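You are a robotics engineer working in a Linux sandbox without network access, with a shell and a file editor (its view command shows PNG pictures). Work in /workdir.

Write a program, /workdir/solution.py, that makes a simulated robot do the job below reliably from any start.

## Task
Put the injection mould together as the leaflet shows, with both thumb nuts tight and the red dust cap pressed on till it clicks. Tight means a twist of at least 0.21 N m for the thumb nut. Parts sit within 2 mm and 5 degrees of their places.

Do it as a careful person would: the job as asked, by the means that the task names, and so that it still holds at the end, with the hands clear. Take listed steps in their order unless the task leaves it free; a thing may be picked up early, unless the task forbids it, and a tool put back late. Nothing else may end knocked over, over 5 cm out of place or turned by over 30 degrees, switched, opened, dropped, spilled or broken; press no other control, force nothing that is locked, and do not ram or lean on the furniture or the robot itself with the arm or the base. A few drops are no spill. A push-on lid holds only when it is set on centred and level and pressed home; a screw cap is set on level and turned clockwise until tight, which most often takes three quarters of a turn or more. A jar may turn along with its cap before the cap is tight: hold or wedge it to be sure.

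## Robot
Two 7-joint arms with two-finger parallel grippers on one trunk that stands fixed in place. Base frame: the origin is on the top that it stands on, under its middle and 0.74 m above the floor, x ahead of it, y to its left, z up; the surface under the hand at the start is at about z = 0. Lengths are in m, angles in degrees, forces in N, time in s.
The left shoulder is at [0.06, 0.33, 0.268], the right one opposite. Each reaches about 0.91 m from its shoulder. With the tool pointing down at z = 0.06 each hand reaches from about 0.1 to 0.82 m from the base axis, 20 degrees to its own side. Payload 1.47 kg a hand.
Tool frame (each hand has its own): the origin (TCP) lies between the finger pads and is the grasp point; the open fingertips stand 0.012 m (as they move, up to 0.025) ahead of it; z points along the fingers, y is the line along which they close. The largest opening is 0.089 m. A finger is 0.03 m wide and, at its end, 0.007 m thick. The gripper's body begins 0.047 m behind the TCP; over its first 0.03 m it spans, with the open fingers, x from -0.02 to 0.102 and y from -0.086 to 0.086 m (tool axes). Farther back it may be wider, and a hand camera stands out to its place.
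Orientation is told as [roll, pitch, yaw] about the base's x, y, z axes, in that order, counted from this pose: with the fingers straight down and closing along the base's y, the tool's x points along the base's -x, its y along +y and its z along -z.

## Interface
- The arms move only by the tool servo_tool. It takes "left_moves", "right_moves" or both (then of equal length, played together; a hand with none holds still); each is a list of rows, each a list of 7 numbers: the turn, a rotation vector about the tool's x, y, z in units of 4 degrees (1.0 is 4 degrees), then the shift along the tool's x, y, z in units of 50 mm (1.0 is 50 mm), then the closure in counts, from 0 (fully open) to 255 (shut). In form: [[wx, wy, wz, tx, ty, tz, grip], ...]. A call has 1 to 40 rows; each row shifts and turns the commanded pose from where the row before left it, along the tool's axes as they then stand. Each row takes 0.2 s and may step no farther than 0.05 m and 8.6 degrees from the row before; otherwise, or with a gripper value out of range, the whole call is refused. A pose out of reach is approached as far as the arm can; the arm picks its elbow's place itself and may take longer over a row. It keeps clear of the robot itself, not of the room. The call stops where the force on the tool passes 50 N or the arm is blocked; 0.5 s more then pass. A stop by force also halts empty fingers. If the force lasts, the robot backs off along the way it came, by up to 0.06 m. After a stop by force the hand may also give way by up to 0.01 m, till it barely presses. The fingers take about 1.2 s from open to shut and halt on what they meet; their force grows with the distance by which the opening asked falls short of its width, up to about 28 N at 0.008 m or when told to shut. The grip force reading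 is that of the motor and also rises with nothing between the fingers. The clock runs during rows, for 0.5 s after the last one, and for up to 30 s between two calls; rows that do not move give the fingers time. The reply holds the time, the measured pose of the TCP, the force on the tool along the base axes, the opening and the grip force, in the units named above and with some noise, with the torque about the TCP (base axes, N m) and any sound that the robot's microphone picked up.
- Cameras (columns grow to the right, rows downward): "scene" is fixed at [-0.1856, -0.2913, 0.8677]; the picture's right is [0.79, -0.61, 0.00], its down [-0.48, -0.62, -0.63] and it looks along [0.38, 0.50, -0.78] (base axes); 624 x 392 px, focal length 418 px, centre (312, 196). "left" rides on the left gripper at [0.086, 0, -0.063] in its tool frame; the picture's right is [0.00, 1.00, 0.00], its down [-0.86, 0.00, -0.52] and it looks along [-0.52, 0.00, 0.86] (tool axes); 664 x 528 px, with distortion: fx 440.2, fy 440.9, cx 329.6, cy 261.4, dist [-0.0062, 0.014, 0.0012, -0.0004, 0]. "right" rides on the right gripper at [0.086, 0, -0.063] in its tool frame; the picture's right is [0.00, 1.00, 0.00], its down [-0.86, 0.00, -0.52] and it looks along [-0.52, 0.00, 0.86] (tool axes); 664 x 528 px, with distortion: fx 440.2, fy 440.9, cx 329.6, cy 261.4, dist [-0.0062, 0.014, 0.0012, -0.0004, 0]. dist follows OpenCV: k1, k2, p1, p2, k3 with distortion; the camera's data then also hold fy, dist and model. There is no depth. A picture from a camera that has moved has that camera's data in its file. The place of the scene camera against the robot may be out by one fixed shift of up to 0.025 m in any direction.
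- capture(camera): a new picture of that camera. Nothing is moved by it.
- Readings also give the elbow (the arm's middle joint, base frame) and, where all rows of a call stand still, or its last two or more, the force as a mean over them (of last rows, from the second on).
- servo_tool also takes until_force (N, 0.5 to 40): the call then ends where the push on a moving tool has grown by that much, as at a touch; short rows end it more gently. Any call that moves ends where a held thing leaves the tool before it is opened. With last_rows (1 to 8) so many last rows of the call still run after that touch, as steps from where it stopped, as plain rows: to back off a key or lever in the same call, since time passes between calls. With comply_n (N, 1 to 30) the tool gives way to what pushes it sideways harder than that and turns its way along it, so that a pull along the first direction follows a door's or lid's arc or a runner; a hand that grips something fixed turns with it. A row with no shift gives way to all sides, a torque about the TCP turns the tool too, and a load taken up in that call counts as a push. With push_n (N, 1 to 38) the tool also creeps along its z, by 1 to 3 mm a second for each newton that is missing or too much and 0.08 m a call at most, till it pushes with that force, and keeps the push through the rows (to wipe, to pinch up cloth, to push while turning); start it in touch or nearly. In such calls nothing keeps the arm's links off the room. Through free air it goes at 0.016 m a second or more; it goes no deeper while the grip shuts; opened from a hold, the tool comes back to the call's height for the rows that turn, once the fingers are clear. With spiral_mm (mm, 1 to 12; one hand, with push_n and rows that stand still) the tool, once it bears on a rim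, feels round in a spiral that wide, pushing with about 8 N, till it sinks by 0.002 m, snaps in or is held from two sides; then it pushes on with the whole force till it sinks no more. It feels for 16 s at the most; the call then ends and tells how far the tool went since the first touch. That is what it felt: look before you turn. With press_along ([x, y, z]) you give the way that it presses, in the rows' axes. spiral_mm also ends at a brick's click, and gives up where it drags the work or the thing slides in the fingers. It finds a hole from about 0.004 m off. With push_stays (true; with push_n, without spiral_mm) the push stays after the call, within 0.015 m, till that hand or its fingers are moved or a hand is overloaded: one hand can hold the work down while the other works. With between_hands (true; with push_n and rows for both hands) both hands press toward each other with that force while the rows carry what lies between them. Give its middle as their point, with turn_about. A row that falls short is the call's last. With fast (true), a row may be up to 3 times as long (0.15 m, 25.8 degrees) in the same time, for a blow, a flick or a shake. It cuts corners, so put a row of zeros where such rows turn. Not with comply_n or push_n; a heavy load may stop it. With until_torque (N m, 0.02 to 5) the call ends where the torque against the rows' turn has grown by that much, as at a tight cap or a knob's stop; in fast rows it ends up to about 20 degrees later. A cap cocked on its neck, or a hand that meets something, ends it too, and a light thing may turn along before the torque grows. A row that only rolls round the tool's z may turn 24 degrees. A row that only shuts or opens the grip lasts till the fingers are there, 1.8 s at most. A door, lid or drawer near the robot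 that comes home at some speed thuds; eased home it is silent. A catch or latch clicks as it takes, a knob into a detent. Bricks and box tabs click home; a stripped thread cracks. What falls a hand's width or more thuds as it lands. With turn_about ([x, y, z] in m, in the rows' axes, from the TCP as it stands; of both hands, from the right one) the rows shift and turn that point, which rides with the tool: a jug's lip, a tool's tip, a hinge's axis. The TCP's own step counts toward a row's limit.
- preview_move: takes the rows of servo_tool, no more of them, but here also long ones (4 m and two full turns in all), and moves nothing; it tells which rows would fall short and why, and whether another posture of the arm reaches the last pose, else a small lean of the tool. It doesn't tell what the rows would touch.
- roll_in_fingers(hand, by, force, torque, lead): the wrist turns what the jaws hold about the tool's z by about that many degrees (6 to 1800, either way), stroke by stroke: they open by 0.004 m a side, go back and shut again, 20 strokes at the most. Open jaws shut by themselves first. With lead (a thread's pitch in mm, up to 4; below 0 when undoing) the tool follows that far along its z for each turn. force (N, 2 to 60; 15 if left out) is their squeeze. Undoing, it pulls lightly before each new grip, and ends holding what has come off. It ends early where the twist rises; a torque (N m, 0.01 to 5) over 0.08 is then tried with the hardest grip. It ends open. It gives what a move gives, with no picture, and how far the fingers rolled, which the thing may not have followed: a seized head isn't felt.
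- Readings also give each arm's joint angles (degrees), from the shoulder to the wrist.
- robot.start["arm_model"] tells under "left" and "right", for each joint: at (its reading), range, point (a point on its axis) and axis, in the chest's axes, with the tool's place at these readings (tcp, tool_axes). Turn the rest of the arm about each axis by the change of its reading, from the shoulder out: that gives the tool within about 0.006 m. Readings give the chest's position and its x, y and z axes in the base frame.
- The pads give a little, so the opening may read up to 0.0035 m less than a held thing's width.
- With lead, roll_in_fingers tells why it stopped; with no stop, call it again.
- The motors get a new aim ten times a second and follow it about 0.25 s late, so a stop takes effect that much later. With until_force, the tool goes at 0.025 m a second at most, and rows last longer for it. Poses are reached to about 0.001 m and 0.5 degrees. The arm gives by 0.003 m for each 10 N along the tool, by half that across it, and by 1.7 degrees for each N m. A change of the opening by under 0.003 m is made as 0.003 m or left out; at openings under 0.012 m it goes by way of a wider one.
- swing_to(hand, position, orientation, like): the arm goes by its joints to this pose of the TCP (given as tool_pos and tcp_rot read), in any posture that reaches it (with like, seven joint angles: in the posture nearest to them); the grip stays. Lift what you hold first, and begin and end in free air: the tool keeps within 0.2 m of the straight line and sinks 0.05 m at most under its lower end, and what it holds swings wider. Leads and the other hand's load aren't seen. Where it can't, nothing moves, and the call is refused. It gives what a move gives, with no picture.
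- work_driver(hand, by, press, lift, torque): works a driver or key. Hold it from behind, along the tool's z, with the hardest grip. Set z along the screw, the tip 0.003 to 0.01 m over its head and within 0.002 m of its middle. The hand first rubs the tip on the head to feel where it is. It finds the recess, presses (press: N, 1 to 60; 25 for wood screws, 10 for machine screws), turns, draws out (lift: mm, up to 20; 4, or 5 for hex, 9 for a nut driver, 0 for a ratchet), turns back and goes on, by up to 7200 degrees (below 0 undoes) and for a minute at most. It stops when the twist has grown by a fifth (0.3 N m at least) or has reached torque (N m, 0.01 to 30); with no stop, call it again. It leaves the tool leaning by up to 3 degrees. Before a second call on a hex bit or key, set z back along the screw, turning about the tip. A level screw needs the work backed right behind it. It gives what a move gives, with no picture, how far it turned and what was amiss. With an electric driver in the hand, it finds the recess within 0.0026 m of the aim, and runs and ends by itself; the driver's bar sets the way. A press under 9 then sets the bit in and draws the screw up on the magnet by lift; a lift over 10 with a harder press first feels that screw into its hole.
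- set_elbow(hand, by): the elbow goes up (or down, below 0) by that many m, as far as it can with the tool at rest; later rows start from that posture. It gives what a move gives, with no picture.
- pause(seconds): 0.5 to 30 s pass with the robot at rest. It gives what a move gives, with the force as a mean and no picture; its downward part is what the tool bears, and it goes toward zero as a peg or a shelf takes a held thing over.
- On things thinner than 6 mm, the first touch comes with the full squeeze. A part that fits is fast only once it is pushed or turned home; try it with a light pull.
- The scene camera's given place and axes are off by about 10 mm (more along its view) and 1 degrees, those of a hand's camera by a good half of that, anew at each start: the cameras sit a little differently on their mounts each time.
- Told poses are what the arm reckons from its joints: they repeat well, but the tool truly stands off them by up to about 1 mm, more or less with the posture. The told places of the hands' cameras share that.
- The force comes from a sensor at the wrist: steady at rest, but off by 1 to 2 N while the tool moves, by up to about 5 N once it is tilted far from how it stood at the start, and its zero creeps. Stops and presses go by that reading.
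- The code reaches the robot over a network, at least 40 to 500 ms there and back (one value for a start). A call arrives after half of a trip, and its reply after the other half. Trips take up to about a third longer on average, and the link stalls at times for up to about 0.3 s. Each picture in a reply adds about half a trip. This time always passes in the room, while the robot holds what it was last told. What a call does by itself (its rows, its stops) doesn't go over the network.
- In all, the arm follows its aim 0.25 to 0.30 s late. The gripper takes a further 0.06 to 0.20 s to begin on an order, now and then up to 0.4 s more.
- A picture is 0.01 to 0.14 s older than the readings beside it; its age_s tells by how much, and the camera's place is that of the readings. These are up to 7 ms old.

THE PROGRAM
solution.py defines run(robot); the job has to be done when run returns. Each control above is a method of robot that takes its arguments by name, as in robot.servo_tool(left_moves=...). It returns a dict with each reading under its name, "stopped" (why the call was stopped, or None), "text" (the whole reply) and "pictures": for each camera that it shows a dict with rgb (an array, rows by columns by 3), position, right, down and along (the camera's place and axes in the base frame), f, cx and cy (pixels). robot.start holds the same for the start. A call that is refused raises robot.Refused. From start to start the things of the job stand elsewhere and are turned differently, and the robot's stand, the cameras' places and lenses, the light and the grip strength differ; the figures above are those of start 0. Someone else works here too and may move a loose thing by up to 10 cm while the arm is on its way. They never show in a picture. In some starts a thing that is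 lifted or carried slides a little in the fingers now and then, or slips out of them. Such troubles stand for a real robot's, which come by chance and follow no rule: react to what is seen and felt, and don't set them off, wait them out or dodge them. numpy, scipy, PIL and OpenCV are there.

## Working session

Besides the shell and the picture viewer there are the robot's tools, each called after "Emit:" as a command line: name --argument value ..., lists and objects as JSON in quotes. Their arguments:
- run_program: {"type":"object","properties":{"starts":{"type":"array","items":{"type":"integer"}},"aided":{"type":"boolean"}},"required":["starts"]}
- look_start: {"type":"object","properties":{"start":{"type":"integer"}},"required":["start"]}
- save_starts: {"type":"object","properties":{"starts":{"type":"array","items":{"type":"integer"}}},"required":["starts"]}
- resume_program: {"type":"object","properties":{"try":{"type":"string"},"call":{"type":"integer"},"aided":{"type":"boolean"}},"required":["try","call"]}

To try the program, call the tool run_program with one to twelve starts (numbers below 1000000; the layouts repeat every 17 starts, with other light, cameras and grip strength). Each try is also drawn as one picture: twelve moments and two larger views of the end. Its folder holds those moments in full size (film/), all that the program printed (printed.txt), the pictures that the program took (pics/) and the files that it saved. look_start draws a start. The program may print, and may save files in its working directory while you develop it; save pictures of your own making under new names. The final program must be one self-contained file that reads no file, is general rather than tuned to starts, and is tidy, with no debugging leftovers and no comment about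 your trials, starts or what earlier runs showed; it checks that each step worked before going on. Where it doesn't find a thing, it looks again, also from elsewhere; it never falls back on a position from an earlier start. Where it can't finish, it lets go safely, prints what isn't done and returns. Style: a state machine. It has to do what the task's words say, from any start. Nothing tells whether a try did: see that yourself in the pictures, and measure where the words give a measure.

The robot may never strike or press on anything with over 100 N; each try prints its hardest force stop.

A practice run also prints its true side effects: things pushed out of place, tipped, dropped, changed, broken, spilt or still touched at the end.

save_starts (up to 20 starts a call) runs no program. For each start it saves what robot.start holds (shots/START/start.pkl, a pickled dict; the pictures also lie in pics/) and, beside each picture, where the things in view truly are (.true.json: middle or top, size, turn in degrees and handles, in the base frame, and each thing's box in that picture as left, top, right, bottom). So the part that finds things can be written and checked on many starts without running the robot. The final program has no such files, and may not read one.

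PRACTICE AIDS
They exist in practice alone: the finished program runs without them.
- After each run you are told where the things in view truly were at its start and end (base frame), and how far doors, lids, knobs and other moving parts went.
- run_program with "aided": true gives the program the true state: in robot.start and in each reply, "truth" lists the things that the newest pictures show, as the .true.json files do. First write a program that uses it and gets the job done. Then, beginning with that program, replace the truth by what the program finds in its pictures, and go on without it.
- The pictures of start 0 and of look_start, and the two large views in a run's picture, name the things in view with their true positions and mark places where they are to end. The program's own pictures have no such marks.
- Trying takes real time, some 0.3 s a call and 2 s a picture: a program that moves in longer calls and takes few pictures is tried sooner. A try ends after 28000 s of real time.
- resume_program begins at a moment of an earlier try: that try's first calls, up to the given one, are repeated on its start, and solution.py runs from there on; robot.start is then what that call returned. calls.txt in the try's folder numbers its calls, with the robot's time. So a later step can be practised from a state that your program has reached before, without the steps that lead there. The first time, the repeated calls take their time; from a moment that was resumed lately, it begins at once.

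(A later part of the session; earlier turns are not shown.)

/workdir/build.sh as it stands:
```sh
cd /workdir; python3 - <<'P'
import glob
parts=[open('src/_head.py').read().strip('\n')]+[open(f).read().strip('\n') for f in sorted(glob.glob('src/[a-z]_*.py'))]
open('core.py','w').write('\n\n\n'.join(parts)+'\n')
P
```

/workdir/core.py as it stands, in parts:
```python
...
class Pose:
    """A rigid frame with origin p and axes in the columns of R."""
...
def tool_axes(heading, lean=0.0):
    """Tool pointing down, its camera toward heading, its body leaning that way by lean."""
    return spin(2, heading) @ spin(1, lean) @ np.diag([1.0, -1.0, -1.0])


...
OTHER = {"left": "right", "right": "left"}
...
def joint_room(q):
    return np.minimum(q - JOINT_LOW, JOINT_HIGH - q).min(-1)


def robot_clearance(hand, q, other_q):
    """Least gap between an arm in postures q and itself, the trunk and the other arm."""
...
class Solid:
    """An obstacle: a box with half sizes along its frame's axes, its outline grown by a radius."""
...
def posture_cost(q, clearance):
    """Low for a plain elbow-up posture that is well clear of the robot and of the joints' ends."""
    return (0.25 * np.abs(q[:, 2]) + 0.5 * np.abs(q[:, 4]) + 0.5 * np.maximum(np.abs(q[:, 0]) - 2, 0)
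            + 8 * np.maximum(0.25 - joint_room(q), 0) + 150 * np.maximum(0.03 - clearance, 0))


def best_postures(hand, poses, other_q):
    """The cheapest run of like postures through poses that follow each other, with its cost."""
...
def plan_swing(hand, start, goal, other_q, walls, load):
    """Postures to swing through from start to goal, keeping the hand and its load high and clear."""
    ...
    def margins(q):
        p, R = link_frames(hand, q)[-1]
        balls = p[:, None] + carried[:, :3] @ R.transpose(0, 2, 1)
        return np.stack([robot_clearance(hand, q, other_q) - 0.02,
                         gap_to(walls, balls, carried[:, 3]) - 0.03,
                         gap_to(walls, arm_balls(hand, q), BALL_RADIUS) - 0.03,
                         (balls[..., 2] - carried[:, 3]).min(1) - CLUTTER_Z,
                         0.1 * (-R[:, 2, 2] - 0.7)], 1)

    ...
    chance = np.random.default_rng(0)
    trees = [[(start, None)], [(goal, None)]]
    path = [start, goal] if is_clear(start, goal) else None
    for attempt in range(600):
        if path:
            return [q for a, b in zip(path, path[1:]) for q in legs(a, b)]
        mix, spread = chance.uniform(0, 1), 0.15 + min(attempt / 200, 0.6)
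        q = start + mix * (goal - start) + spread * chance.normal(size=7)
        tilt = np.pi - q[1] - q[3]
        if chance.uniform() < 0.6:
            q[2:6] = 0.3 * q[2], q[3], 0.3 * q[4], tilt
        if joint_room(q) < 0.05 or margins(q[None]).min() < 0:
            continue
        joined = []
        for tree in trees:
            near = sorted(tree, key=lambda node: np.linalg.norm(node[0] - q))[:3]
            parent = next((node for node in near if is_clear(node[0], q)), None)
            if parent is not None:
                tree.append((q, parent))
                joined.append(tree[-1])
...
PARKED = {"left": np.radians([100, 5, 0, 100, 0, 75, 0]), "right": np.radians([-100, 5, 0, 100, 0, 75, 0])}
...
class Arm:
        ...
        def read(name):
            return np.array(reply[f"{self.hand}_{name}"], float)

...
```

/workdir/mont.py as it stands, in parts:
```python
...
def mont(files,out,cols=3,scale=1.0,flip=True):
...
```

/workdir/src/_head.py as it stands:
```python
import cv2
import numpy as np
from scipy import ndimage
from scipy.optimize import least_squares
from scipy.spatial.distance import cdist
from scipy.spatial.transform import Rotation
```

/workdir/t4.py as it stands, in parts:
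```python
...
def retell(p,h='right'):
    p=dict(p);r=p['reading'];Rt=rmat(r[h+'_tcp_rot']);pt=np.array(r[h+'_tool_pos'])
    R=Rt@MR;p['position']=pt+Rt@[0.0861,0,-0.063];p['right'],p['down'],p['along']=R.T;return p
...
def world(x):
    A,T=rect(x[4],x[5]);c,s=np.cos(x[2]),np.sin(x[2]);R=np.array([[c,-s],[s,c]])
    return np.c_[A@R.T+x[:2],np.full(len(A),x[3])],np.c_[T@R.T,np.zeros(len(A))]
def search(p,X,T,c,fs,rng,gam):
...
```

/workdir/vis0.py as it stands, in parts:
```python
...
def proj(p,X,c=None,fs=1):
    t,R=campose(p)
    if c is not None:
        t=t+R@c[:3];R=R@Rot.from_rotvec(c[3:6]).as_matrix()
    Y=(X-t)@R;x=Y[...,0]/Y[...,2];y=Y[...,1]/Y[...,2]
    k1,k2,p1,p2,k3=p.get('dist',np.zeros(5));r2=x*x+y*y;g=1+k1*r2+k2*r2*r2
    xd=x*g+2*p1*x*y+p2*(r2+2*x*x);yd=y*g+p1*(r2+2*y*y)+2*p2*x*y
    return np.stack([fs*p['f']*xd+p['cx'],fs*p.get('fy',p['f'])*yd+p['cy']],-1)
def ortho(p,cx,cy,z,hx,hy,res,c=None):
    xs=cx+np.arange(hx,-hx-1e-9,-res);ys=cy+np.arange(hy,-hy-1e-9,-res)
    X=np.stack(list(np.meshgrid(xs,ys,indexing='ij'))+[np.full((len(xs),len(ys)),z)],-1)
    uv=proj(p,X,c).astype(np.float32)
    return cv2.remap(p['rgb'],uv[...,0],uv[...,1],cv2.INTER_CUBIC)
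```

```bash
cd /workdir && cat mont.py vis0.py t4.py && python3 -c "
import pickle
d=pickle.load(open('runs/005_start16/data.pkl','rb'))
for i,r in enumerate(d['recs']): print(i,r['hand'],r['tag'],r['p'].round(3))
for k in d['known']: print(k)
print(d['recs'][0].keys())
"
```

```text
import sys,cv2,numpy as np
def mont(files,out,cols=3,scale=1.0,flip=True):
    ims=[]
    for f in files:
        im=cv2.imread(f) if isinstance(f,str) else f
        if flip and isinstance(f,str) and 'scene' not in f: im=im[::-1,::-1].copy()
        im=cv2.resize(im,(int(664*scale),int(528*scale)),interpolation=cv2.INTER_CUBIC)
        if isinstance(f,str): cv2.putText(im,f.split('/')[-1][:-4],(5,20),0,0.6,(0,255,255),2)
        ims.append(im)
    while len(ims)%cols: ims.append(ims[0]*0)
    cv2.imwrite(out,np.vstack([np.hstack(ims[i:i+cols]) for i in range(0,len(ims),cols)]))
if __name__=='__main__':
    mont(sys.argv[4:],sys.argv[1],int(sys.argv[2]),float(sys.argv[3]))
import numpy as np, cv2, pickle
from scipy.spatial.transform import Rotation as Rot
R0=np.diag([-1.,1,-1])
def rmat(rpy): return Rot.from_euler('xyz',rpy,degrees=True).as_matrix()@R0
def campose(p):
    R=np.array([p['right'],p['down'],p['along']]).T
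    U,_,V=np.linalg.svd(R);return np.array(p['position']),U@V
def proj(p,X,c=None,fs=1):
    t,R=campose(p)
    if c is not None:
        t=t+R@c[:3];R=R@Rot.from_rotvec(c[3:6]).as_matrix()
    Y=(X-t)@R;x=Y[...,0]/Y[...,2];y=Y[...,1]/Y[...,2]
    k1,k2,p1,p2,k3=p.get('dist',np.zeros(5));r2=x*x+y*y;g=1+k1*r2+k2*r2*r2
    xd=x*g+2*p1*x*y+p2*(r2+2*x*x);yd=y*g+p1*(r2+2*y*y)+2*p2*x*y
    return np.stack([fs*p['f']*xd+p['cx'],fs*p.get('fy',p['f'])*yd+p['cy']],-1)
def ortho(p,cx,cy,z,hx,hy,res,c=None):
    xs=cx+np.arange(hx,-hx-1e-9,-res);ys=cy+np.arange(hy,-hy-1e-9,-res)
    X=np.stack(list(np.meshgrid(xs,ys,indexing='ij'))+[np.full((len(xs),len(ys)),z)],-1)
    uv=proj(p,X,c).astype(np.float32)
    return cv2.remap(p['rgb'],uv[...,0],uv[...,1],cv2.INTER_CUBIC)
from vis0 import *
from scipy.optimize import least_squares
from scipy.ndimage import map_coordinates, gaussian_filter1d
np.set_printoptions(suppress=True,precision=3,linewidth=150)
P=pickle.load(open('runs/003_start0/pics.pkl','rb'))[11:]
MR=Rot.from_euler('xyz',[-31.15,0,90],degrees=True).as_matrix()
def retell(p,h='right'):
    p=dict(p);r=p['reading'];Rt=rmat(r[h+'_tcp_rot']);pt=np.array(r[h+'_tool_pos'])
    R=Rt@MR;p['position']=pt+Rt@[0.0861,0,-0.063];p['right'],p['down'],p['along']=R.T;return p
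def rect(L,W,n=40):
    s=np.linspace(-.47,.47,n);s2=np.linspace(-.45,.45,n//2)
    A=np.r_[np.c_[s*0+.5*W,s*L],np.c_[s*0-.5*W,s*L],np.c_[s2*W,s2*0+.5*L],np.c_[s2*W,s2*0-.5*L]]
    T=np.r_[np.tile([0,1.],(2*n,1)),np.tile([1.,0],(2*(n//2),1))]
    return A,T
def world(x):
    A,T=rect(x[4],x[5]);c,s=np.cos(x[2]),np.sin(x[2]);R=np.array([[c,-s],[s,c]])
    return np.c_[A@R.T+x[:2],np.full(len(A),x[3])],np.c_[T@R.T,np.zeros(len(A))]
def search(p,X,T,c,fs,rng,gam):
    uv=proj(p,X,c,fs);t=proj(p,X+T*1e-3,c,fs)-uv;t/=np.linalg.norm(t,axis=1)[:,None];n=t[:,::-1]*[1,-1]
    s=np.arange(-rng-2,rng+2.01,.25)
    im=(p['rgb']/255.)**gam
    G=uv[:,None,None]+s[None,:,None,None]*n[:,None,None]+np.arange(-2,3)[None,None,:,None]*t[:,None,None]
    V=np.stack([map_coordinates(im[...,k],[G[...,1],G[...,0]],order=1).mean(2) for k in range(3)],-1)
    g=np.linalg.norm(gaussian_filter1d(V,3,axis=1,order=1),axis=2)
    g=g[:,8:-8];s=s[8:-8];i=np.clip(g.argmax(1),1,len(s)-2);k=np.arange(len(i))
    a,b,d=g[k,i-1],g[k,i],g[k,i+1];off=s[i]+.25*np.clip(.5*(a-d)/(a-2*b+d-1e-12),-1,1)
    ok=(uv[:,0]>8)&(uv[:,0]<655)&(uv[:,1]>8)&(uv[:,1]<519)&(b>0.002)
    return uv+off[:,None]*n,n,ok
for mode in('told','tcp'):
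  for gam,freef in((1,0),(2.2,0),(1,1)):
    Q=P if mode=='told' else [retell(p) for p in P]
    x=np.r_[0.28,0.12,0,0.03,0.2,0.07,np.zeros(6),1.]
    for rng in(25,25,12,6,3,2,2):
        X,T=world(x);M=[search(p,X,T,x[6:12],x[12],rng,gam) for p in Q]
        def res(x,sep=False):
            X,T=world(x);r=[(((proj(p,X,x[6:12],x[12])-m[0])*m[1]).sum(1))[m[2]] for p,m in zip(Q,M)]
            return r if sep else np.r_[np.concatenate(r),(x[12]-1)*(1e5 if not freef or rng>6 else 0)]
        x=least_squares(res,x,loss='cauchy',f_scale=rng/8,x_scale=1e-3).x
    r=res(x,True)
    print(mode,gam,x[:2]*1e3,round(np.degrees(x[2]),3),x[3:6]*1e3,x[6:9]*1e3,np.degrees(x[9:12]),round(x[12],4),'med',np.median(np.abs(np.concatenate(r))).round(3))
print(np.array([np.median(np.abs(a)) for a in r]))
pickle.dump(x,open('tmp/x.pkl','wb'))
0 left survey [0.33 0.6  0.28]
1 left survey [0.33 0.36 0.28]
2 left survey [0.33 0.12 0.28]
3 left survey [ 0.33 -0.05  0.28]
4 left survey [0.33  0.199 0.28 ]
5 left survey [0.33  0.449 0.28 ]
6 right survey [ 0.329 -0.601  0.28 ]
7 right survey [ 0.33  -0.361  0.28 ]
8 right survey [ 0.33 -0.12  0.28]
9 right survey [0.33  0.049 0.28 ]
10 right survey [ 0.33  -0.199  0.28 ]
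11 right survey [ 0.331 -0.449  0.28 ]
12 left calib [ 0.281 -0.03   0.15 ]
13 left calib [ 0.279 -0.03   0.15 ]
14 left calib [ 0.28 -0.03  0.15]
15 left calib [ 0.28 -0.03  0.15]
16 left calib [ 0.28 -0.03  0.22]
17 left calib [ 0.28 -0.03  0.22]
18 left hover guide pillar [0.305 0.191 0.15 ]
19 left close guide pillar [0.304 0.19  0.075]
20 left hover guide pillar [0.265 0.122 0.15 ]
21 left close guide pillar [0.265 0.124 0.075]
22 left hover guide pillar [0.456 0.154 0.15 ]
23 left close guide pillar [0.456 0.154 0.076]
24 left hover core insert [0.337 0.311 0.15 ]
25 left close core insert [0.337 0.311 0.075]
26 left hover core insert [0.453 0.224 0.15 ]
27 left close core insert [0.453 0.224 0.074]
28 left hover cavity plate [ 0.372 -0.008  0.15 ]
29 left close cavity plate [ 0.372 -0.008  0.075]
30 left hover yellow scrap tray [0.27  0.645 0.15 ]
31 left close yellow scrap tray [0.27  0.645 0.075]
32 left hover scorched impeller [0.05  0.686 0.15 ]
33 left close scorched impeller [0.05  0.685 0.075]
34 left hover rejected hand fan [0.154 0.738 0.15 ]
35 left close rejected hand fan [0.155 0.738 0.075]
36 right calib [ 0.281 -0.03   0.15 ]
37 right calib [ 0.281 -0.03   0.15 ]
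38 right calib [ 0.28 -0.03  0.15]
39 right calib [ 0.28 -0.03  0.15]
40 right calib [ 0.28 -0.03  0.22]
41 right calib [ 0.28 -0.03  0.22]
42 right hover core pin [ 0.284 -0.243  0.15 ]
43 right close core pin [ 0.284 -0.244  0.076]
44 right hover sprue bush [ 0.434 -0.283  0.15 ]
45 right close sprue bush [ 0.434 -0.283  0.075]
46 right hover dust cap [ 0.471 -0.197  0.15 ]
47 right close dust cap [ 0.471 -0.195  0.075]
48 right hover thumb nut [ 0.378 -0.156  0.151]
49 right close thumb nut [ 0.378 -0.156  0.076]
50 right hover thumb nut [ 0.204 -0.142  0.151]
51 right close thumb nut [ 0.204 -0.142  0.076]
{'name': 'guide pillar', 'centre': [0.093, 0.233, 0.021], 'size': [0.012, 0.012, 0.042], 'yaw': 16.0, 'tilt': 0, 'foot_top_z': [0.0, 0.042]}
{'name': 'guide pillar', 'centre': [0.304, 0.191, 0.021], 'size': [0.012, 0.012, 0.042], 'yaw': -179.0, 'tilt': 0, 'foot_top_z': [0.0, 0.042]}
{'name': 'guide pillar', 'centre': [0.265, 0.123, 0.021], 'size': [0.012, 0.012, 0.042], 'yaw': -146.0, 'tilt': 0, 'foot_top_z': [0.0, 0.042]}
{'name': 'guide pillar', 'centre': [0.456, 0.154, 0.021], 'size': [0.012, 0.012, 0.042], 'yaw': 155.0, 'tilt': 0, 'foot_top_z': [0.0, 0.042]}
{'name': 'core insert', 'centre': [0.337, 0.311, 0.016], 'size': [0.034, 0.034, 0.032], 'yaw': 97.0, 'tilt': 0, 'foot_top_z': [0.0, 0.032]}
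{'name': 'core pin', 'centre': [0.284, -0.243, 0.027], 'size': [0.008, 0.008, 0.044], 'yaw': -87.0, 'tilt': 0, 'foot_top_z': [0.005, 0.049]}
{'name': 'core insert', 'centre': [0.454, 0.224, 0.016], 'size': [0.034, 0.034, 0.032], 'yaw': 145.0, 'tilt': 0, 'foot_top_z': [0.0, 0.032]}
{'name': 'core pin', 'centre': [0.286, -0.287, 0.027], 'size': [0.008, 0.008, 0.044], 'yaw': -87.0, 'tilt': 0, 'foot_top_z': [0.005, 0.049]}
{'name': 'cavity plate', 'centre': [0.373, -0.008, 0.01], 'size': [0.2, 0.058, 0.02], 'yaw': -80.0, 'tilt': 0, 'foot_top_z': [0.0, 0.02]}
{'name': 'sprue bush', 'centre': [0.434, -0.283, 0.02], 'size': [0.022, 0.022, 0.04], 'yaw': -116.0, 'tilt': 0, 'foot_top_z': [0.0, 0.04]}
{'name': 'locating ring', 'centre': [0.176, -0.322, 0.005], 'size': [0.038, 0.038, 0.01], 'yaw': -34.0, 'tilt': 0, 'foot_top_z': [0.0, 0.01]}
{'name': 'dust cap', 'centre': [0.471, -0.195, 0.006], 'size': [0.028, 0.028, 0.012], 'yaw': 103.0, 'tilt': 0, 'foot_top_z': [0.0, 0.013]}
{'name': 'thumb nut', 'centre': [0.378, -0.156, 0.009], 'size': [0.028, 0.028, 0.018], 'yaw': 41.0, 'tilt': 0, 'foot_top_z': [0.0, 0.018]}
{'name': 'thumb nut', 'centre': [0.204, -0.142, 0.009], 'size': [0.028, 0.028, 0.018], 'yaw': -137.0, 'tilt': 0, 'foot_top_z': [0.0, 0.018]}
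{'name': 'yellow scrap tray', 'centre': [0.27, 0.645, 0.013], 'size': [0.11, 0.08, 0.025], 'yaw': -90.0, 'tilt': 0, 'foot_top_z': [0.0, 0.025]}
{'name': 'hand fan leaflet', 'centre': [0.473, 0.755, 0.133], 'size': [0.42, 0.193, 0.265], 'yaw': -90.0, 'tilt': 0, 'foot_top_z': [0.0, 0.265]}
{'name': 'pillar block', 'centre': [0.26, 0.255, 0.008], 'size': [0.179, 0.044, 0.016], 'yaw': -90.0, 'tilt': 0, 'foot_top_z': [0.0, 0.016]}
{'name': 'mould leaflet', 'centre': [0.609, -0.03, 0.133], 'size': [0.42, 0.193, 0.265], 'yaw': -90.0, 'tilt': 0, 'foot_top_z': [0.0, 0.265]}
{'name': 'pin block', 'centre': [0.286, -0.291, 0.008], 'size': [0.14, 0.044, 0.016], 'yaw': -87.0, 'tilt': 0, 'foot_top_z': [0.0, 0.016]}
{'name': 'scorched impeller', 'centre': [0.05, 0.685, 0.007], 'size': [0.037, 0.037, 0.014], 'yaw': -70.0, 'tilt': 0, 'foot_top_z': [0.0, 0.015]}
{'name': 'rejected hand fan', 'centre': [0.155, 0.738, 0.028], 'size': [0.176, 0.062, 0.044], 'yaw': -90.0, 'tilt': 0, 'foot_top_z': [0.006, 0.05]}
{'name': 'new impeller', 'centre': [0.06, 0.605, 0.007], 'size': [0.037, 0.037, 0.014], 'yaw': -90.0, 'tilt': 0, 'foot_top_z': [0.0, 0.015]}
dict_keys(['position', 'right', 'down', 'along', 'f', 'cx', 'cy', 'fy', 'dist', 'model', 'age_s', 'rgb', 'hand', 'p', 'R', 'q', 'opening', 'tag', 'truth'])
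```

View /workdir/start0/pics/000_scene.png

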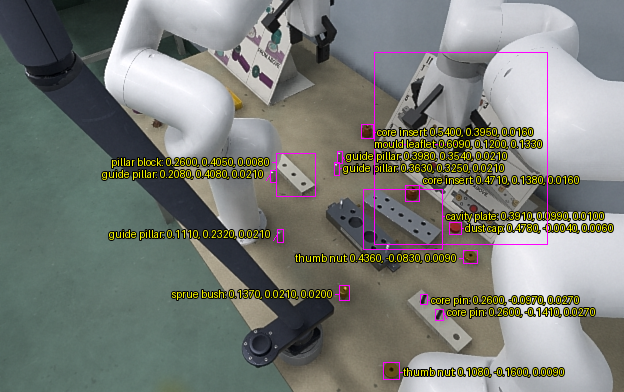

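```bash
cd /workdir && cat > show.py <<'E'
import sys,pickle,cv2,numpy as np
from mont import mont
d=pickle.load(open(sys.argv[1]+'/data.pkl','rb'))
idx=[int(a) for a in sys.argv[4:]]
ims=[]
for i in idx:
    r=d['recs'][i];im=r['rgb'][::-1,::-1,::-1].copy();cv2.putText(im,f"{i} {r['tag']}",(5,20),0,0.6,(0,255,255),2);ims.append(im)
mont(ims,'tmp/m.png',int(sys.argv[2]),float(sys.argv[3]))
E
python3 show.py runs/005_start16 3 0.9 13 14 19 21 25 29 43 45 49
```

```text
(no output)
```

View /workdir/tmp/m.png

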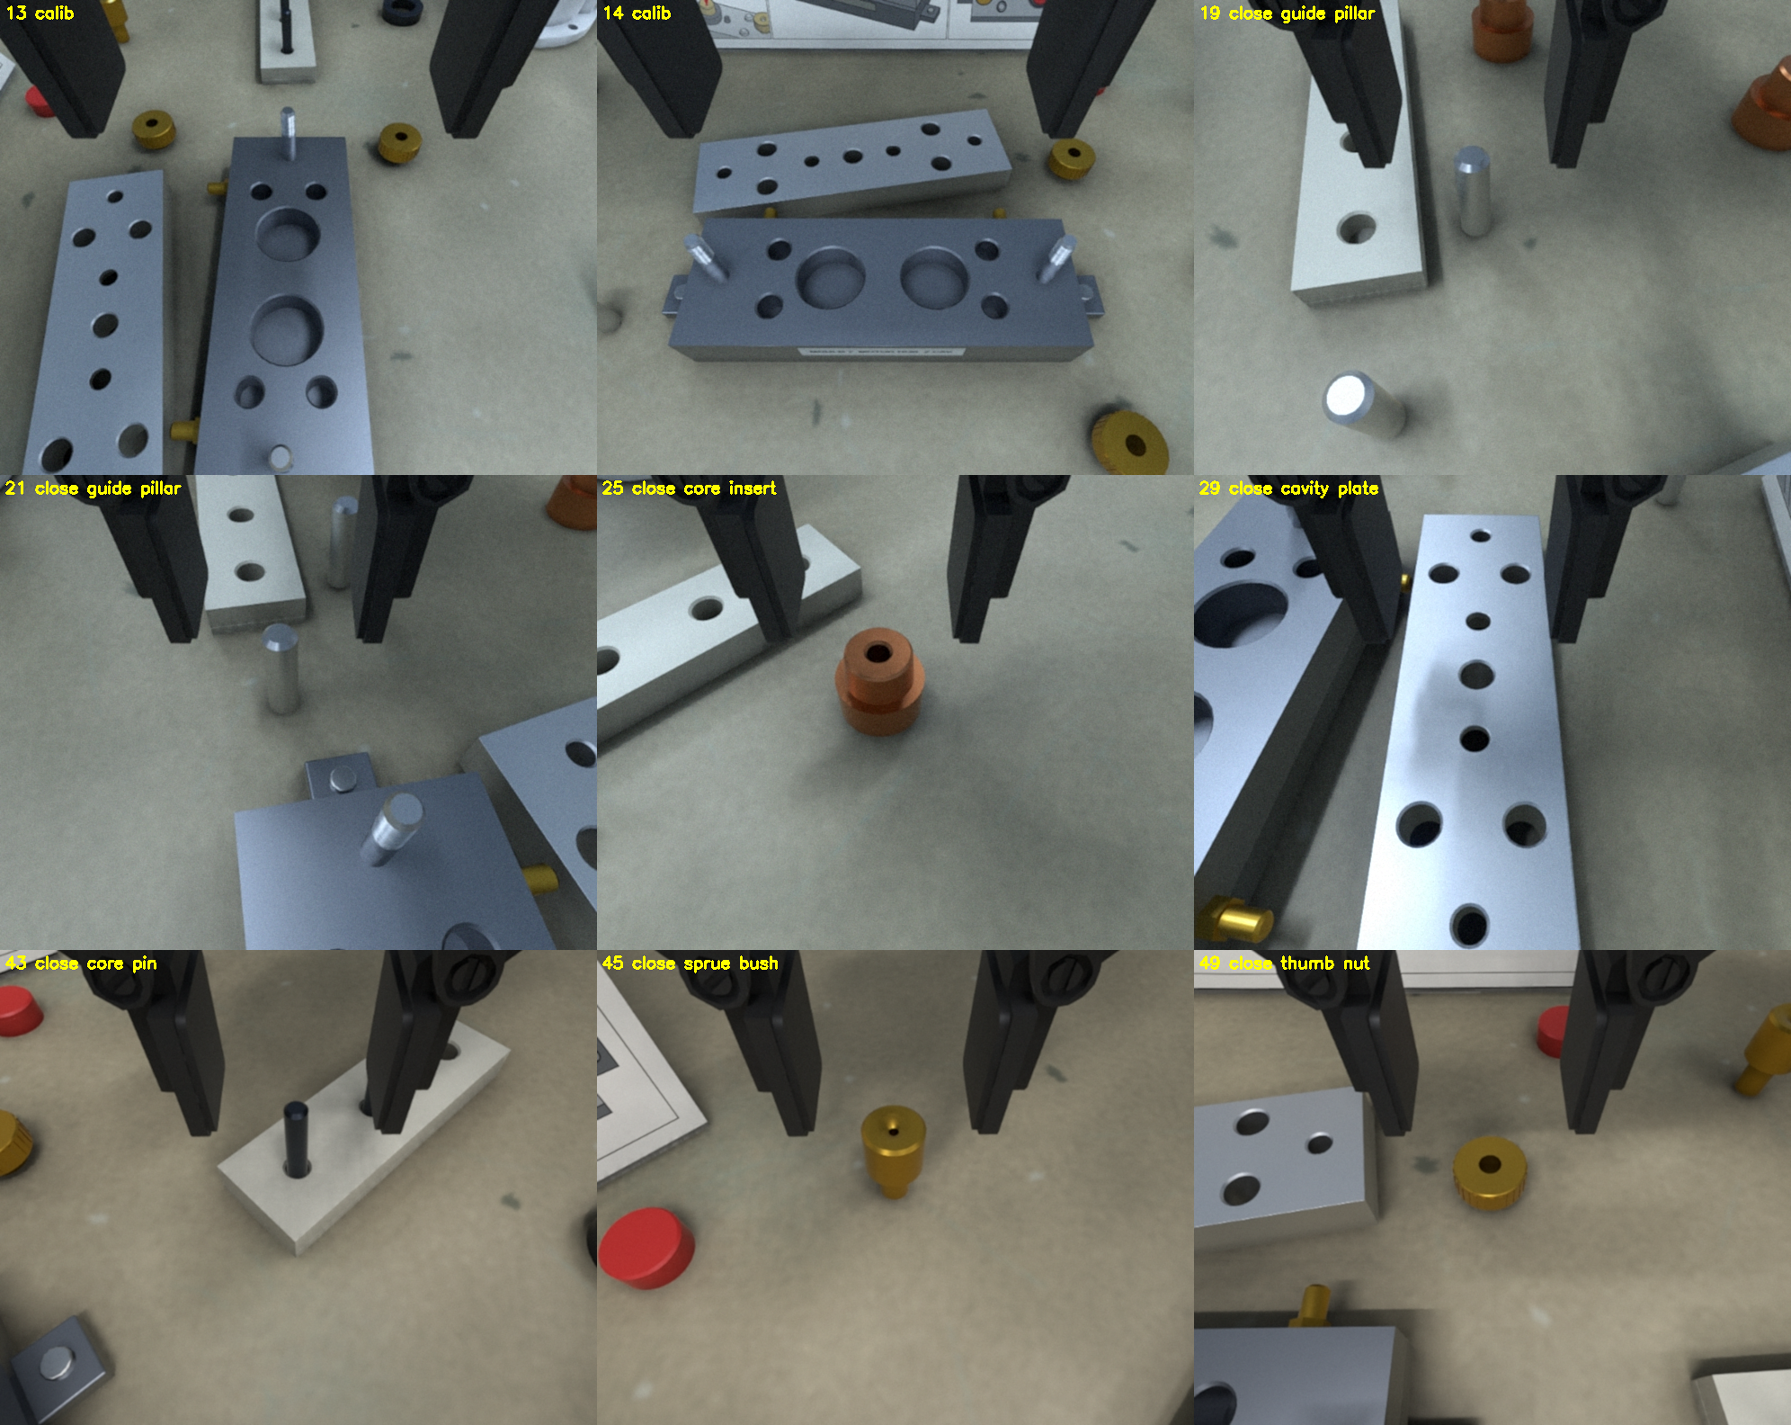

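```bash
cd /workdir && python3 - <<'E'
import re
s=open('src/b_room.py').read()
s=s.replace("0.1 * (-R[:, 2, 2] - 0.7)], 1)","-0.1 * R[:, 2, 2]], 1)")
s=s.replace("""            + 8 * np.maximum(0.25 - joint_room(q), 0) + 150 * np.maximum(0.03 - clearance, 0))""","""            + 6 * np.maximum(0.17 - joint_room(q), 0) + 100 * np.maximum(0.025 - clearance, 0))""")
s=s.replace("""        tilt = np.pi - q[1] - q[3]
        if chance.uniform() < 0.6:
            q[2:6] = 0.3 * q[2], q[3], 0.3 * q[4], tilt
""","""        if chance.uniform() < 0.4:
            q[2:6] = 0.3 * q[2], q[3], 0.3 * q[4], np.pi - q[1] - q[3]
""")
open('src/b_room.py','w').write(s)
E
sh build.sh; cat t7.py; cat > t8.py <<'E'
from core import *
import time
np.set_printoptions(suppress=True,precision=0,linewidth=170)
walls=[Solid(Pose([0.8,0,0]),[0.3,2,0.25])]
for xy in [(.111,.232),(.208,.408),(.123,.239),(.173,-.367),(.151,-.263),(.038,-.208),(.102,-.439),(.079,-.477),(.093,.233),(.176,-.322),(.23,-.315),(.108,-.16),(.137,.021)]:
  for h in('left','right'):
    best=[]
    t0=time.time()
    for hd in range(0,360,20):
        ps=[Pose([*xy,z],tool_axes(np.radians(hd))) for z in(0.15,0.09,0.045)]
        qs,c=best_postures(h,ps,PARKED[OTHER[h]])
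        if qs is not None and np.isfinite(c): best.append((c,hd,qs))
    t1=time.time()
    if not best: print(xy,h,'none');continue
    c,hd,qs=min(best,key=lambda b:b[0])
    path=plan_swing(h,PARKED[h],qs[0],PARKED[OTHER[h]],walls,np.zeros((0,4)))
    print(xy,h,len(best),'%.2f'%c,hd,np.degrees(qs[0]),np.degrees(qs[-1]),'clr',robot_clearance(h,qs,PARKED[OTHER[h]])*1e3,None if path is None else len(path),'%.1f %.1f'%(t1-t0,time.time()-t1))
E
python3 t8.py
```

```text
from core import *
np.set_printoptions(suppress=True,precision=0,linewidth=150)
for q in ([21.2,-44.2,0,166.5,0,57.7,-118.8],[21.2,-44.2,0,166.5,0,57.7,0],[0,-25,0,181,0,24,0],[0,-55,0,178,0,57,0],[38.6,-40.2,-19.3,163.,165.2,-56.5,-108.1]):
    b=arm_balls('right',np.radians([q]))[0];i,j=MAY_TOUCH.T
    g=np.linalg.norm(b[i]-b[j],axis=1)-BALL_RADIUS[i]-BALL_RADIUS[j];A=np.concatenate(LINK_BALLS)
    print(q,link_frames('right',np.radians([q]))[-1][0]*1e3)
    for k in g.argsort()[:3]: print('   %.0f'%(g[k]*1e3),LINK_OF_BALL[i[k]],A[i[k]]*1e3,LINK_OF_BALL[j[k]],A[j[k]]*1e3)
(0.111, 0.232) left 10 2.87 260 [ -92.  -41.   16.  164. -168.  -56. -167.] [ -93.  -19.   21.  171. -165.  -28. -167.] clr [16. 15. 14.] 5 0.1 0.0
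(0.111, 0.232) right 4 1.84 320 [ 85.  22.  -0. 101.   0.  57. 125.] [ 85.  32.  -0. 105.   0.  43. 125.] clr [ 7. 11. 10.] 7 0.0 0.1
(0.208, 0.408) left 18 1.50 0 [ -70.  -73.   53.  162. -130.  -84.  124.] [ -73.  -72.   78.  172. -104.  -73.  116.] clr [64. 60. 38.] 3 0.2 0.0
(0.208, 0.408) right none
(0.123, 0.239) left 12 2.69 340 [ -89.  -42.   18.  164. -166.  -57.  117.] [ -91.  -20.   24.  172. -162.  -28.  117.] clr [18. 16. 14.] 5 0.1 0.0
(0.123, 0.239) right 1 2.22 240 [  84.   24.    0.   99.   -0.   58. -156.] [  84.   33.    0.  103.   -0.   44. -156.] clr [3. 6. 7.] 7 0.0 0.1
(0.173, -0.367) left none
(0.173, -0.367) right 14 1.98 300 [ 30. -44. -27. 163. 159. -59. -98.] [ 32. -22. -35. 171. 154. -29. -98.] clr [27. 22. 21.] 3 0.1 0.0
(0.151, -0.263) left none
(0.151, -0.263) right 14 2.46 0 [  71.  -41.  -19.  164.  165.  -57. -116.] [  72.  -20.  -25.  171.  162.  -28. -116.] clr [21. 18. 16.] 4 0.1 0.0
(0.038, -0.208) left 15 0.06 60 [ -92.   17.    0.  108.   -0.   55. -152.] [ -92.   28.    0.  112.   -0.   40. -152.] clr [27. 27. 26.] 6 0.1 0.1
(0.038, -0.208) right 15 1.84 60 [ 136.  -38.  -21.  162.  165.  -56. -112.] [ 140.  -18.  -29.  169.  162.  -28. -112.] clr [31. 27. 26.] 4 0.1 0.0
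(0.102, -0.439) left none
(0.102, -0.439) right 14 2.05 260 [ -25.  -43.  -24.  163.  161.  -58. -113.] [ -23.  -21.  -32.  171.  157.  -29. -113.] clr [23. 23. 20.] 3 0.1 0.0
(0.079, -0.477) left none
(0.079, -0.477) right 15 1.56 300 [   2.  -60.  -47.  163.  139.  -73. -131.] [   7.  -44.  -66.  172.  121.  -48. -123.] clr [54. 52. 45.] 3 0.2 0.0
(0.093, 0.233) left 4 3.59 320 [-104.  -44.   17.  165. -166.  -58.  121.] [-105.  -22.   22.  173. -163.  -28.  121.] clr [7. 9. 7.] 5 0.1 0.0
(0.093, 0.233) right none
(0.176, -0.322) left none
(0.176, -0.322) right 14 2.30 320 [  48.  -43.  -24.  164.  161.  -58. -100.] [  50.  -21.  -32.  171.  157.  -29. -100.] clr [24. 18. 18.] 3 0.1 0.0
(0.23, -0.315) left none
(0.23, -0.315) right 18 1.50 0 [104. -73. -54. 162. 129. -84. -91.] [106. -73. -79. 171. 104. -75. -83.] clr [63. 62. 41.] 4 0.2 0.0
(0.108, -0.16) left 18 0.07 20 [ -84.    9.    0.  119.   -0.   52. -104.] [ -84.   21.    0.  123.   -0.   36. -104.] clr [73. 75. 75.] 6 0.1 0.1
(0.108, -0.16) right 18 1.95 0 [150. -45. -49. 156. 143. -63. -50.] [163. -30. -70. 164. 131. -38. -42.] clr [72. 69. 69.] 5 0.2 0.0
(0.137, 0.021) left 16 0.11 20 [-76. -24.  -0. 154.  -0.  50. -96.] [-76.  -6.  -0. 160.  -0.  26. -96.] clr [78. 59. 51.] 5 0.2 0.0
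(0.137, 0.021) right 16 0.09 60 [ 78. -15.  -0. 146.  -0.  49.  18.] [ 78.   1.   0. 152.  -0.  27.  18.] clr [71. 45. 32.] 7 0.2 0.1
```

```bash
cd /workdir && cat > t9.py <<'E'
from vis0 import *
np.set_printoptions(suppress=True,precision=3,linewidth=150)
exec(open('t4.py').read().split("for mode in")[0].split("np.set_printoptions")[1].split('\n',1)[1])
Q=[retell(p) for p in P]
x=np.r_[0.28,0.12,0,0.03,0.2,0.07,np.zeros(6),1.]
for rng in(25,25,12,6,3,2,2):
    X,T=world(x);M=[search(p,X,T,x[6:12],x[12],rng,1) for p in Q]
    def res(x):
        X,T=world(x);r=[(((proj(p,X,x[6:12],x[12])-m[0])*m[1]).sum(1))[m[2]] for p,m in zip(Q,M)]
        return np.r_[np.concatenate(r),(x[12]-1)*1e5]
    x=least_squares(res,x,loss='cauchy',f_scale=rng/8,x_scale=1e-3).x
print(x*1e3)
O=np.array([ortho(p,x[0],x[1],x[3],0.045,0.12,0.000125,x[6:12]).astype(np.float32) for p in Q])
G=[]
for o in O:
    s=cv2.GaussianBlur(o,(0,0),1.5);g=np.sqrt((cv2.Sobel(s,-1,1,0)**2+cv2.Sobel(s,-1,0,1)**2).sum(2));G.append(g)
g=np.median(G,0);m=np.median(O,0)
out=np.vstack([m[...,::-1],np.dstack([np.clip(g*4,0,255)]*3)]).astype(np.uint8)
cv2.imwrite('tmp/m.png',out)
np.save('tmp/g.npy',g)
h,w=g.shape
from scipy.optimize import minimize
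def ringscore(c,r):
    a=np.linspace(0,2*np.pi,90,endpoint=False)
    return map_coordinates(g,[h//2-(c[0]+r*np.cos(a))*8,w//2-(c[1]+r*np.sin(a))*8],order=1).mean()
for c,r in(((0,27),17.5),((0,-27),17.5),((16,56),6.5),((-16,56),6.5),((16,-56),6.5),((-16,-56),6.5),((0,85),4),((0,-85),4)):
    best=max(((ringscore((c[0]+i,c[1]+j),r+k),c[0]+i,c[1]+j,r+k) for i in np.arange(-2,2.1,.5) for j in np.arange(-2,2.1,.5) for k in np.arange(-1,1.1,.25)))
    o=minimize(lambda v:-ringscore(v[:2],v[2]),best[1:],method='Nelder-Mead').x
    print(o,[int(ringscore(o[:2],o[2]+d)) for d in np.arange(-1.5,1.6,.25)])
E
python3 t9.py
```

```text
Traceback (most recent call last):
  File "/workdir/t9.py", line 7, in <module>
    X,T=world(x);M=[search(p,X,T,x[6:12],x[12],rng,1) for p in Q]
                    ~~~~~~^^^^^^^^^^^^^^^^^^^^^^^^^^^
  File "<string>", line 19, in search
NameError: name 'map_coordinates' is not defined
```

View /workdir/tmp/m.png

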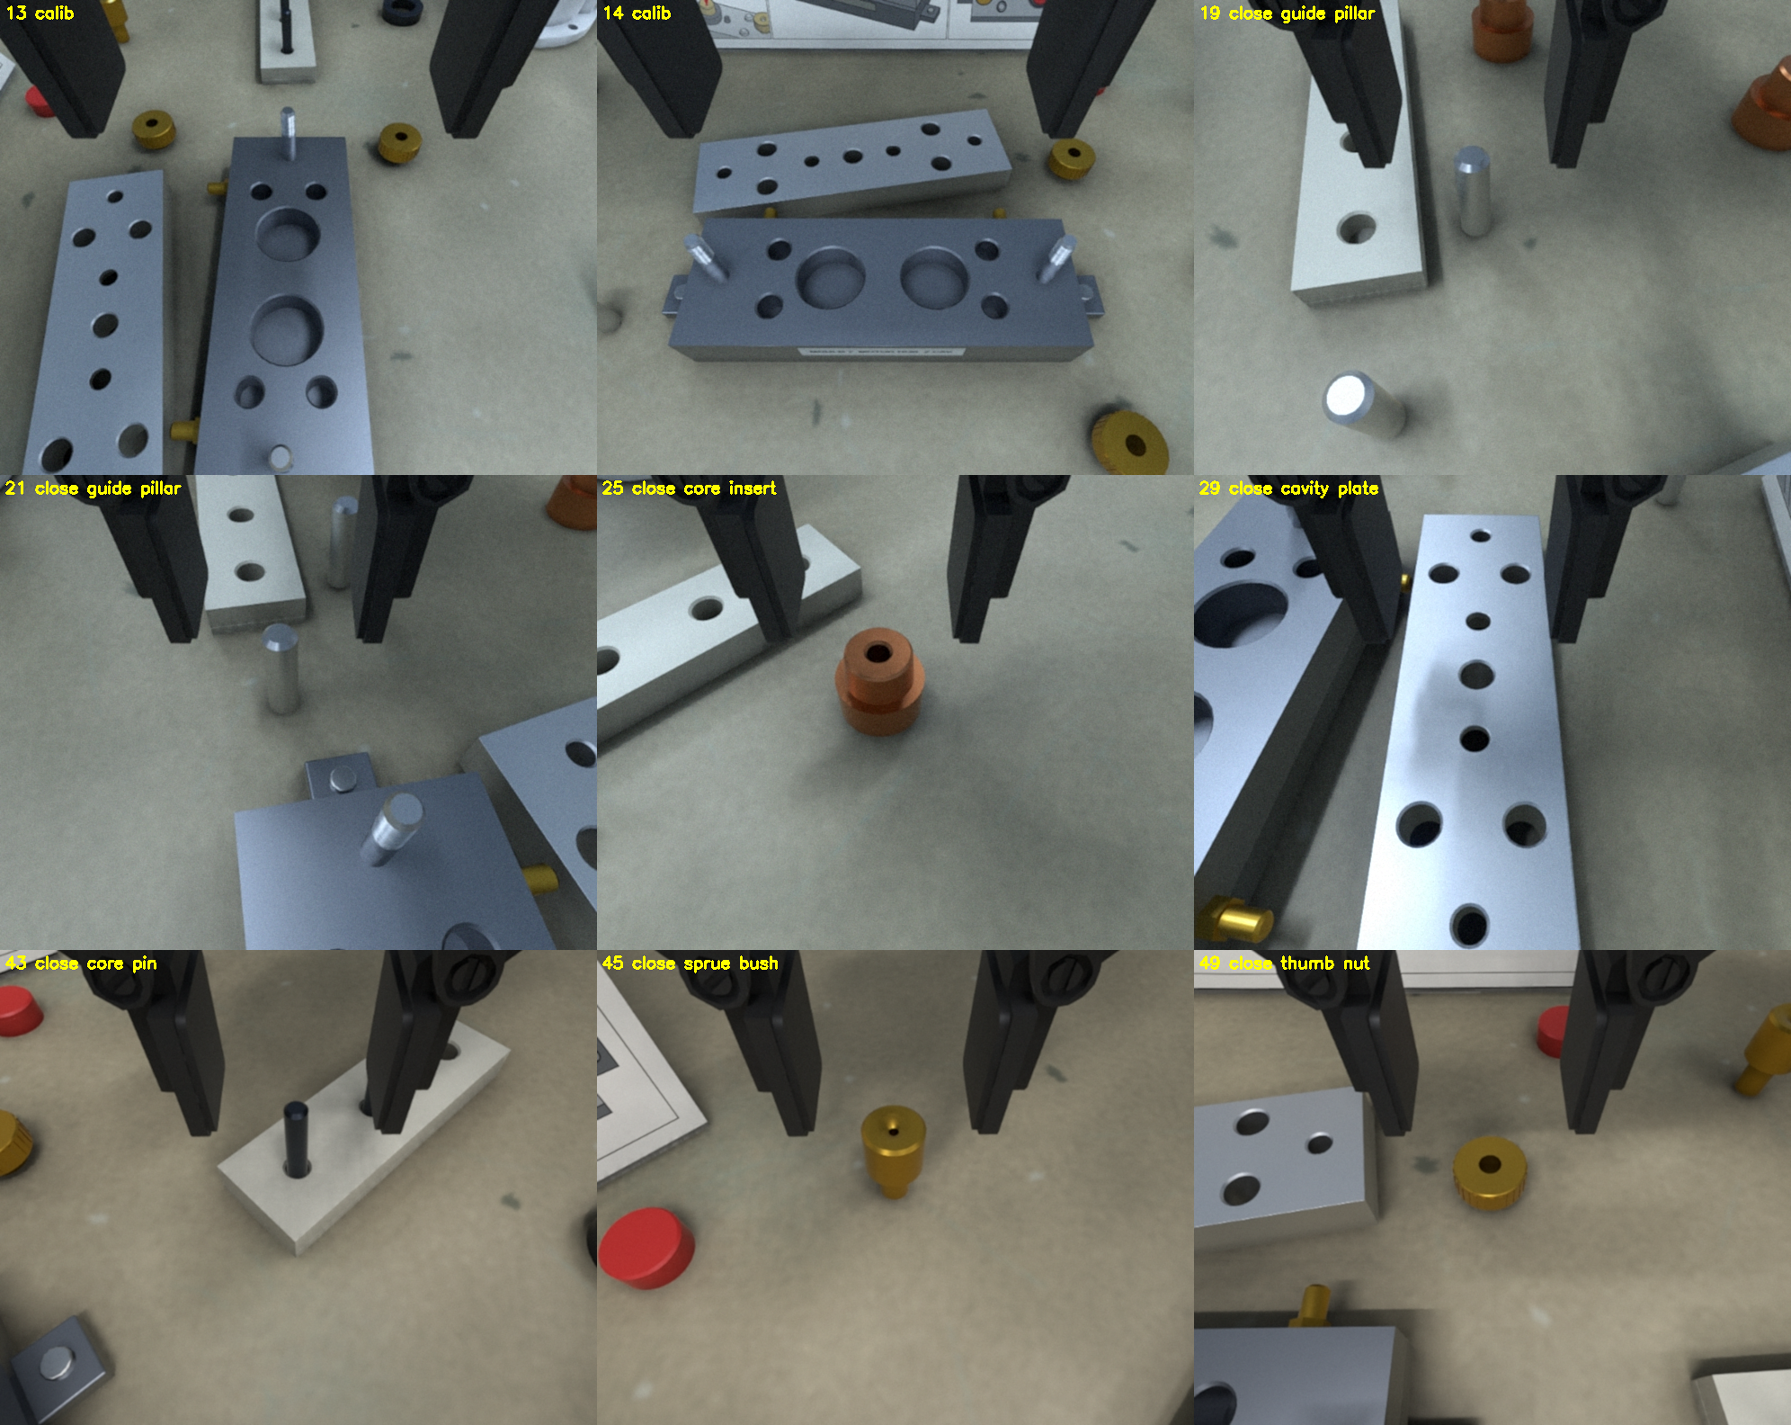

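```bash
cd /workdir && sed -i '1a from scipy.optimize import least_squares\nfrom scipy.ndimage import map_coordinates, gaussian_filter1d' t9.py && python3 t9.py
```

```text
[ 279.531  120.081   -1.954   29.943  199.059   71.79     6.303   -4.643    1.85    -0.754   -2.957    1.545 1000.   ]
[ 0.    26.901 18.11 ] [30, 38, 35, 30, 37, 56, 66, 54, 31, 12, 5, 4, 3]
[  0.    -26.836  18.108] [33, 36, 32, 28, 36, 53, 64, 54, 33, 12, 5, 4, 3]
[15.299 55.469  6.315] [8, 15, 27, 42, 58, 72, 79, 69, 54, 40, 32, 28, 24]
[-16.508  55.485   6.394] [10, 18, 29, 39, 53, 68, 76, 69, 54, 39, 31, 27, 22]
[ 15.236 -55.092   6.126] [7, 11, 21, 37, 55, 70, 78, 72, 59, 43, 29, 23, 22]
[-16.612 -55.125   6.309] [9, 18, 31, 46, 60, 74, 83, 74, 55, 39, 28, 24, 22]
[ 0.3  82.7   3.95] [15, 15, 16, 20, 22, 26, 29, 27, 22, 17, 13, 10, 9]
[  0.    -82.822   3.949] [18, 18, 17, 19, 21, 23, 24, 22, 19, 14, 10, 9, 9]
```

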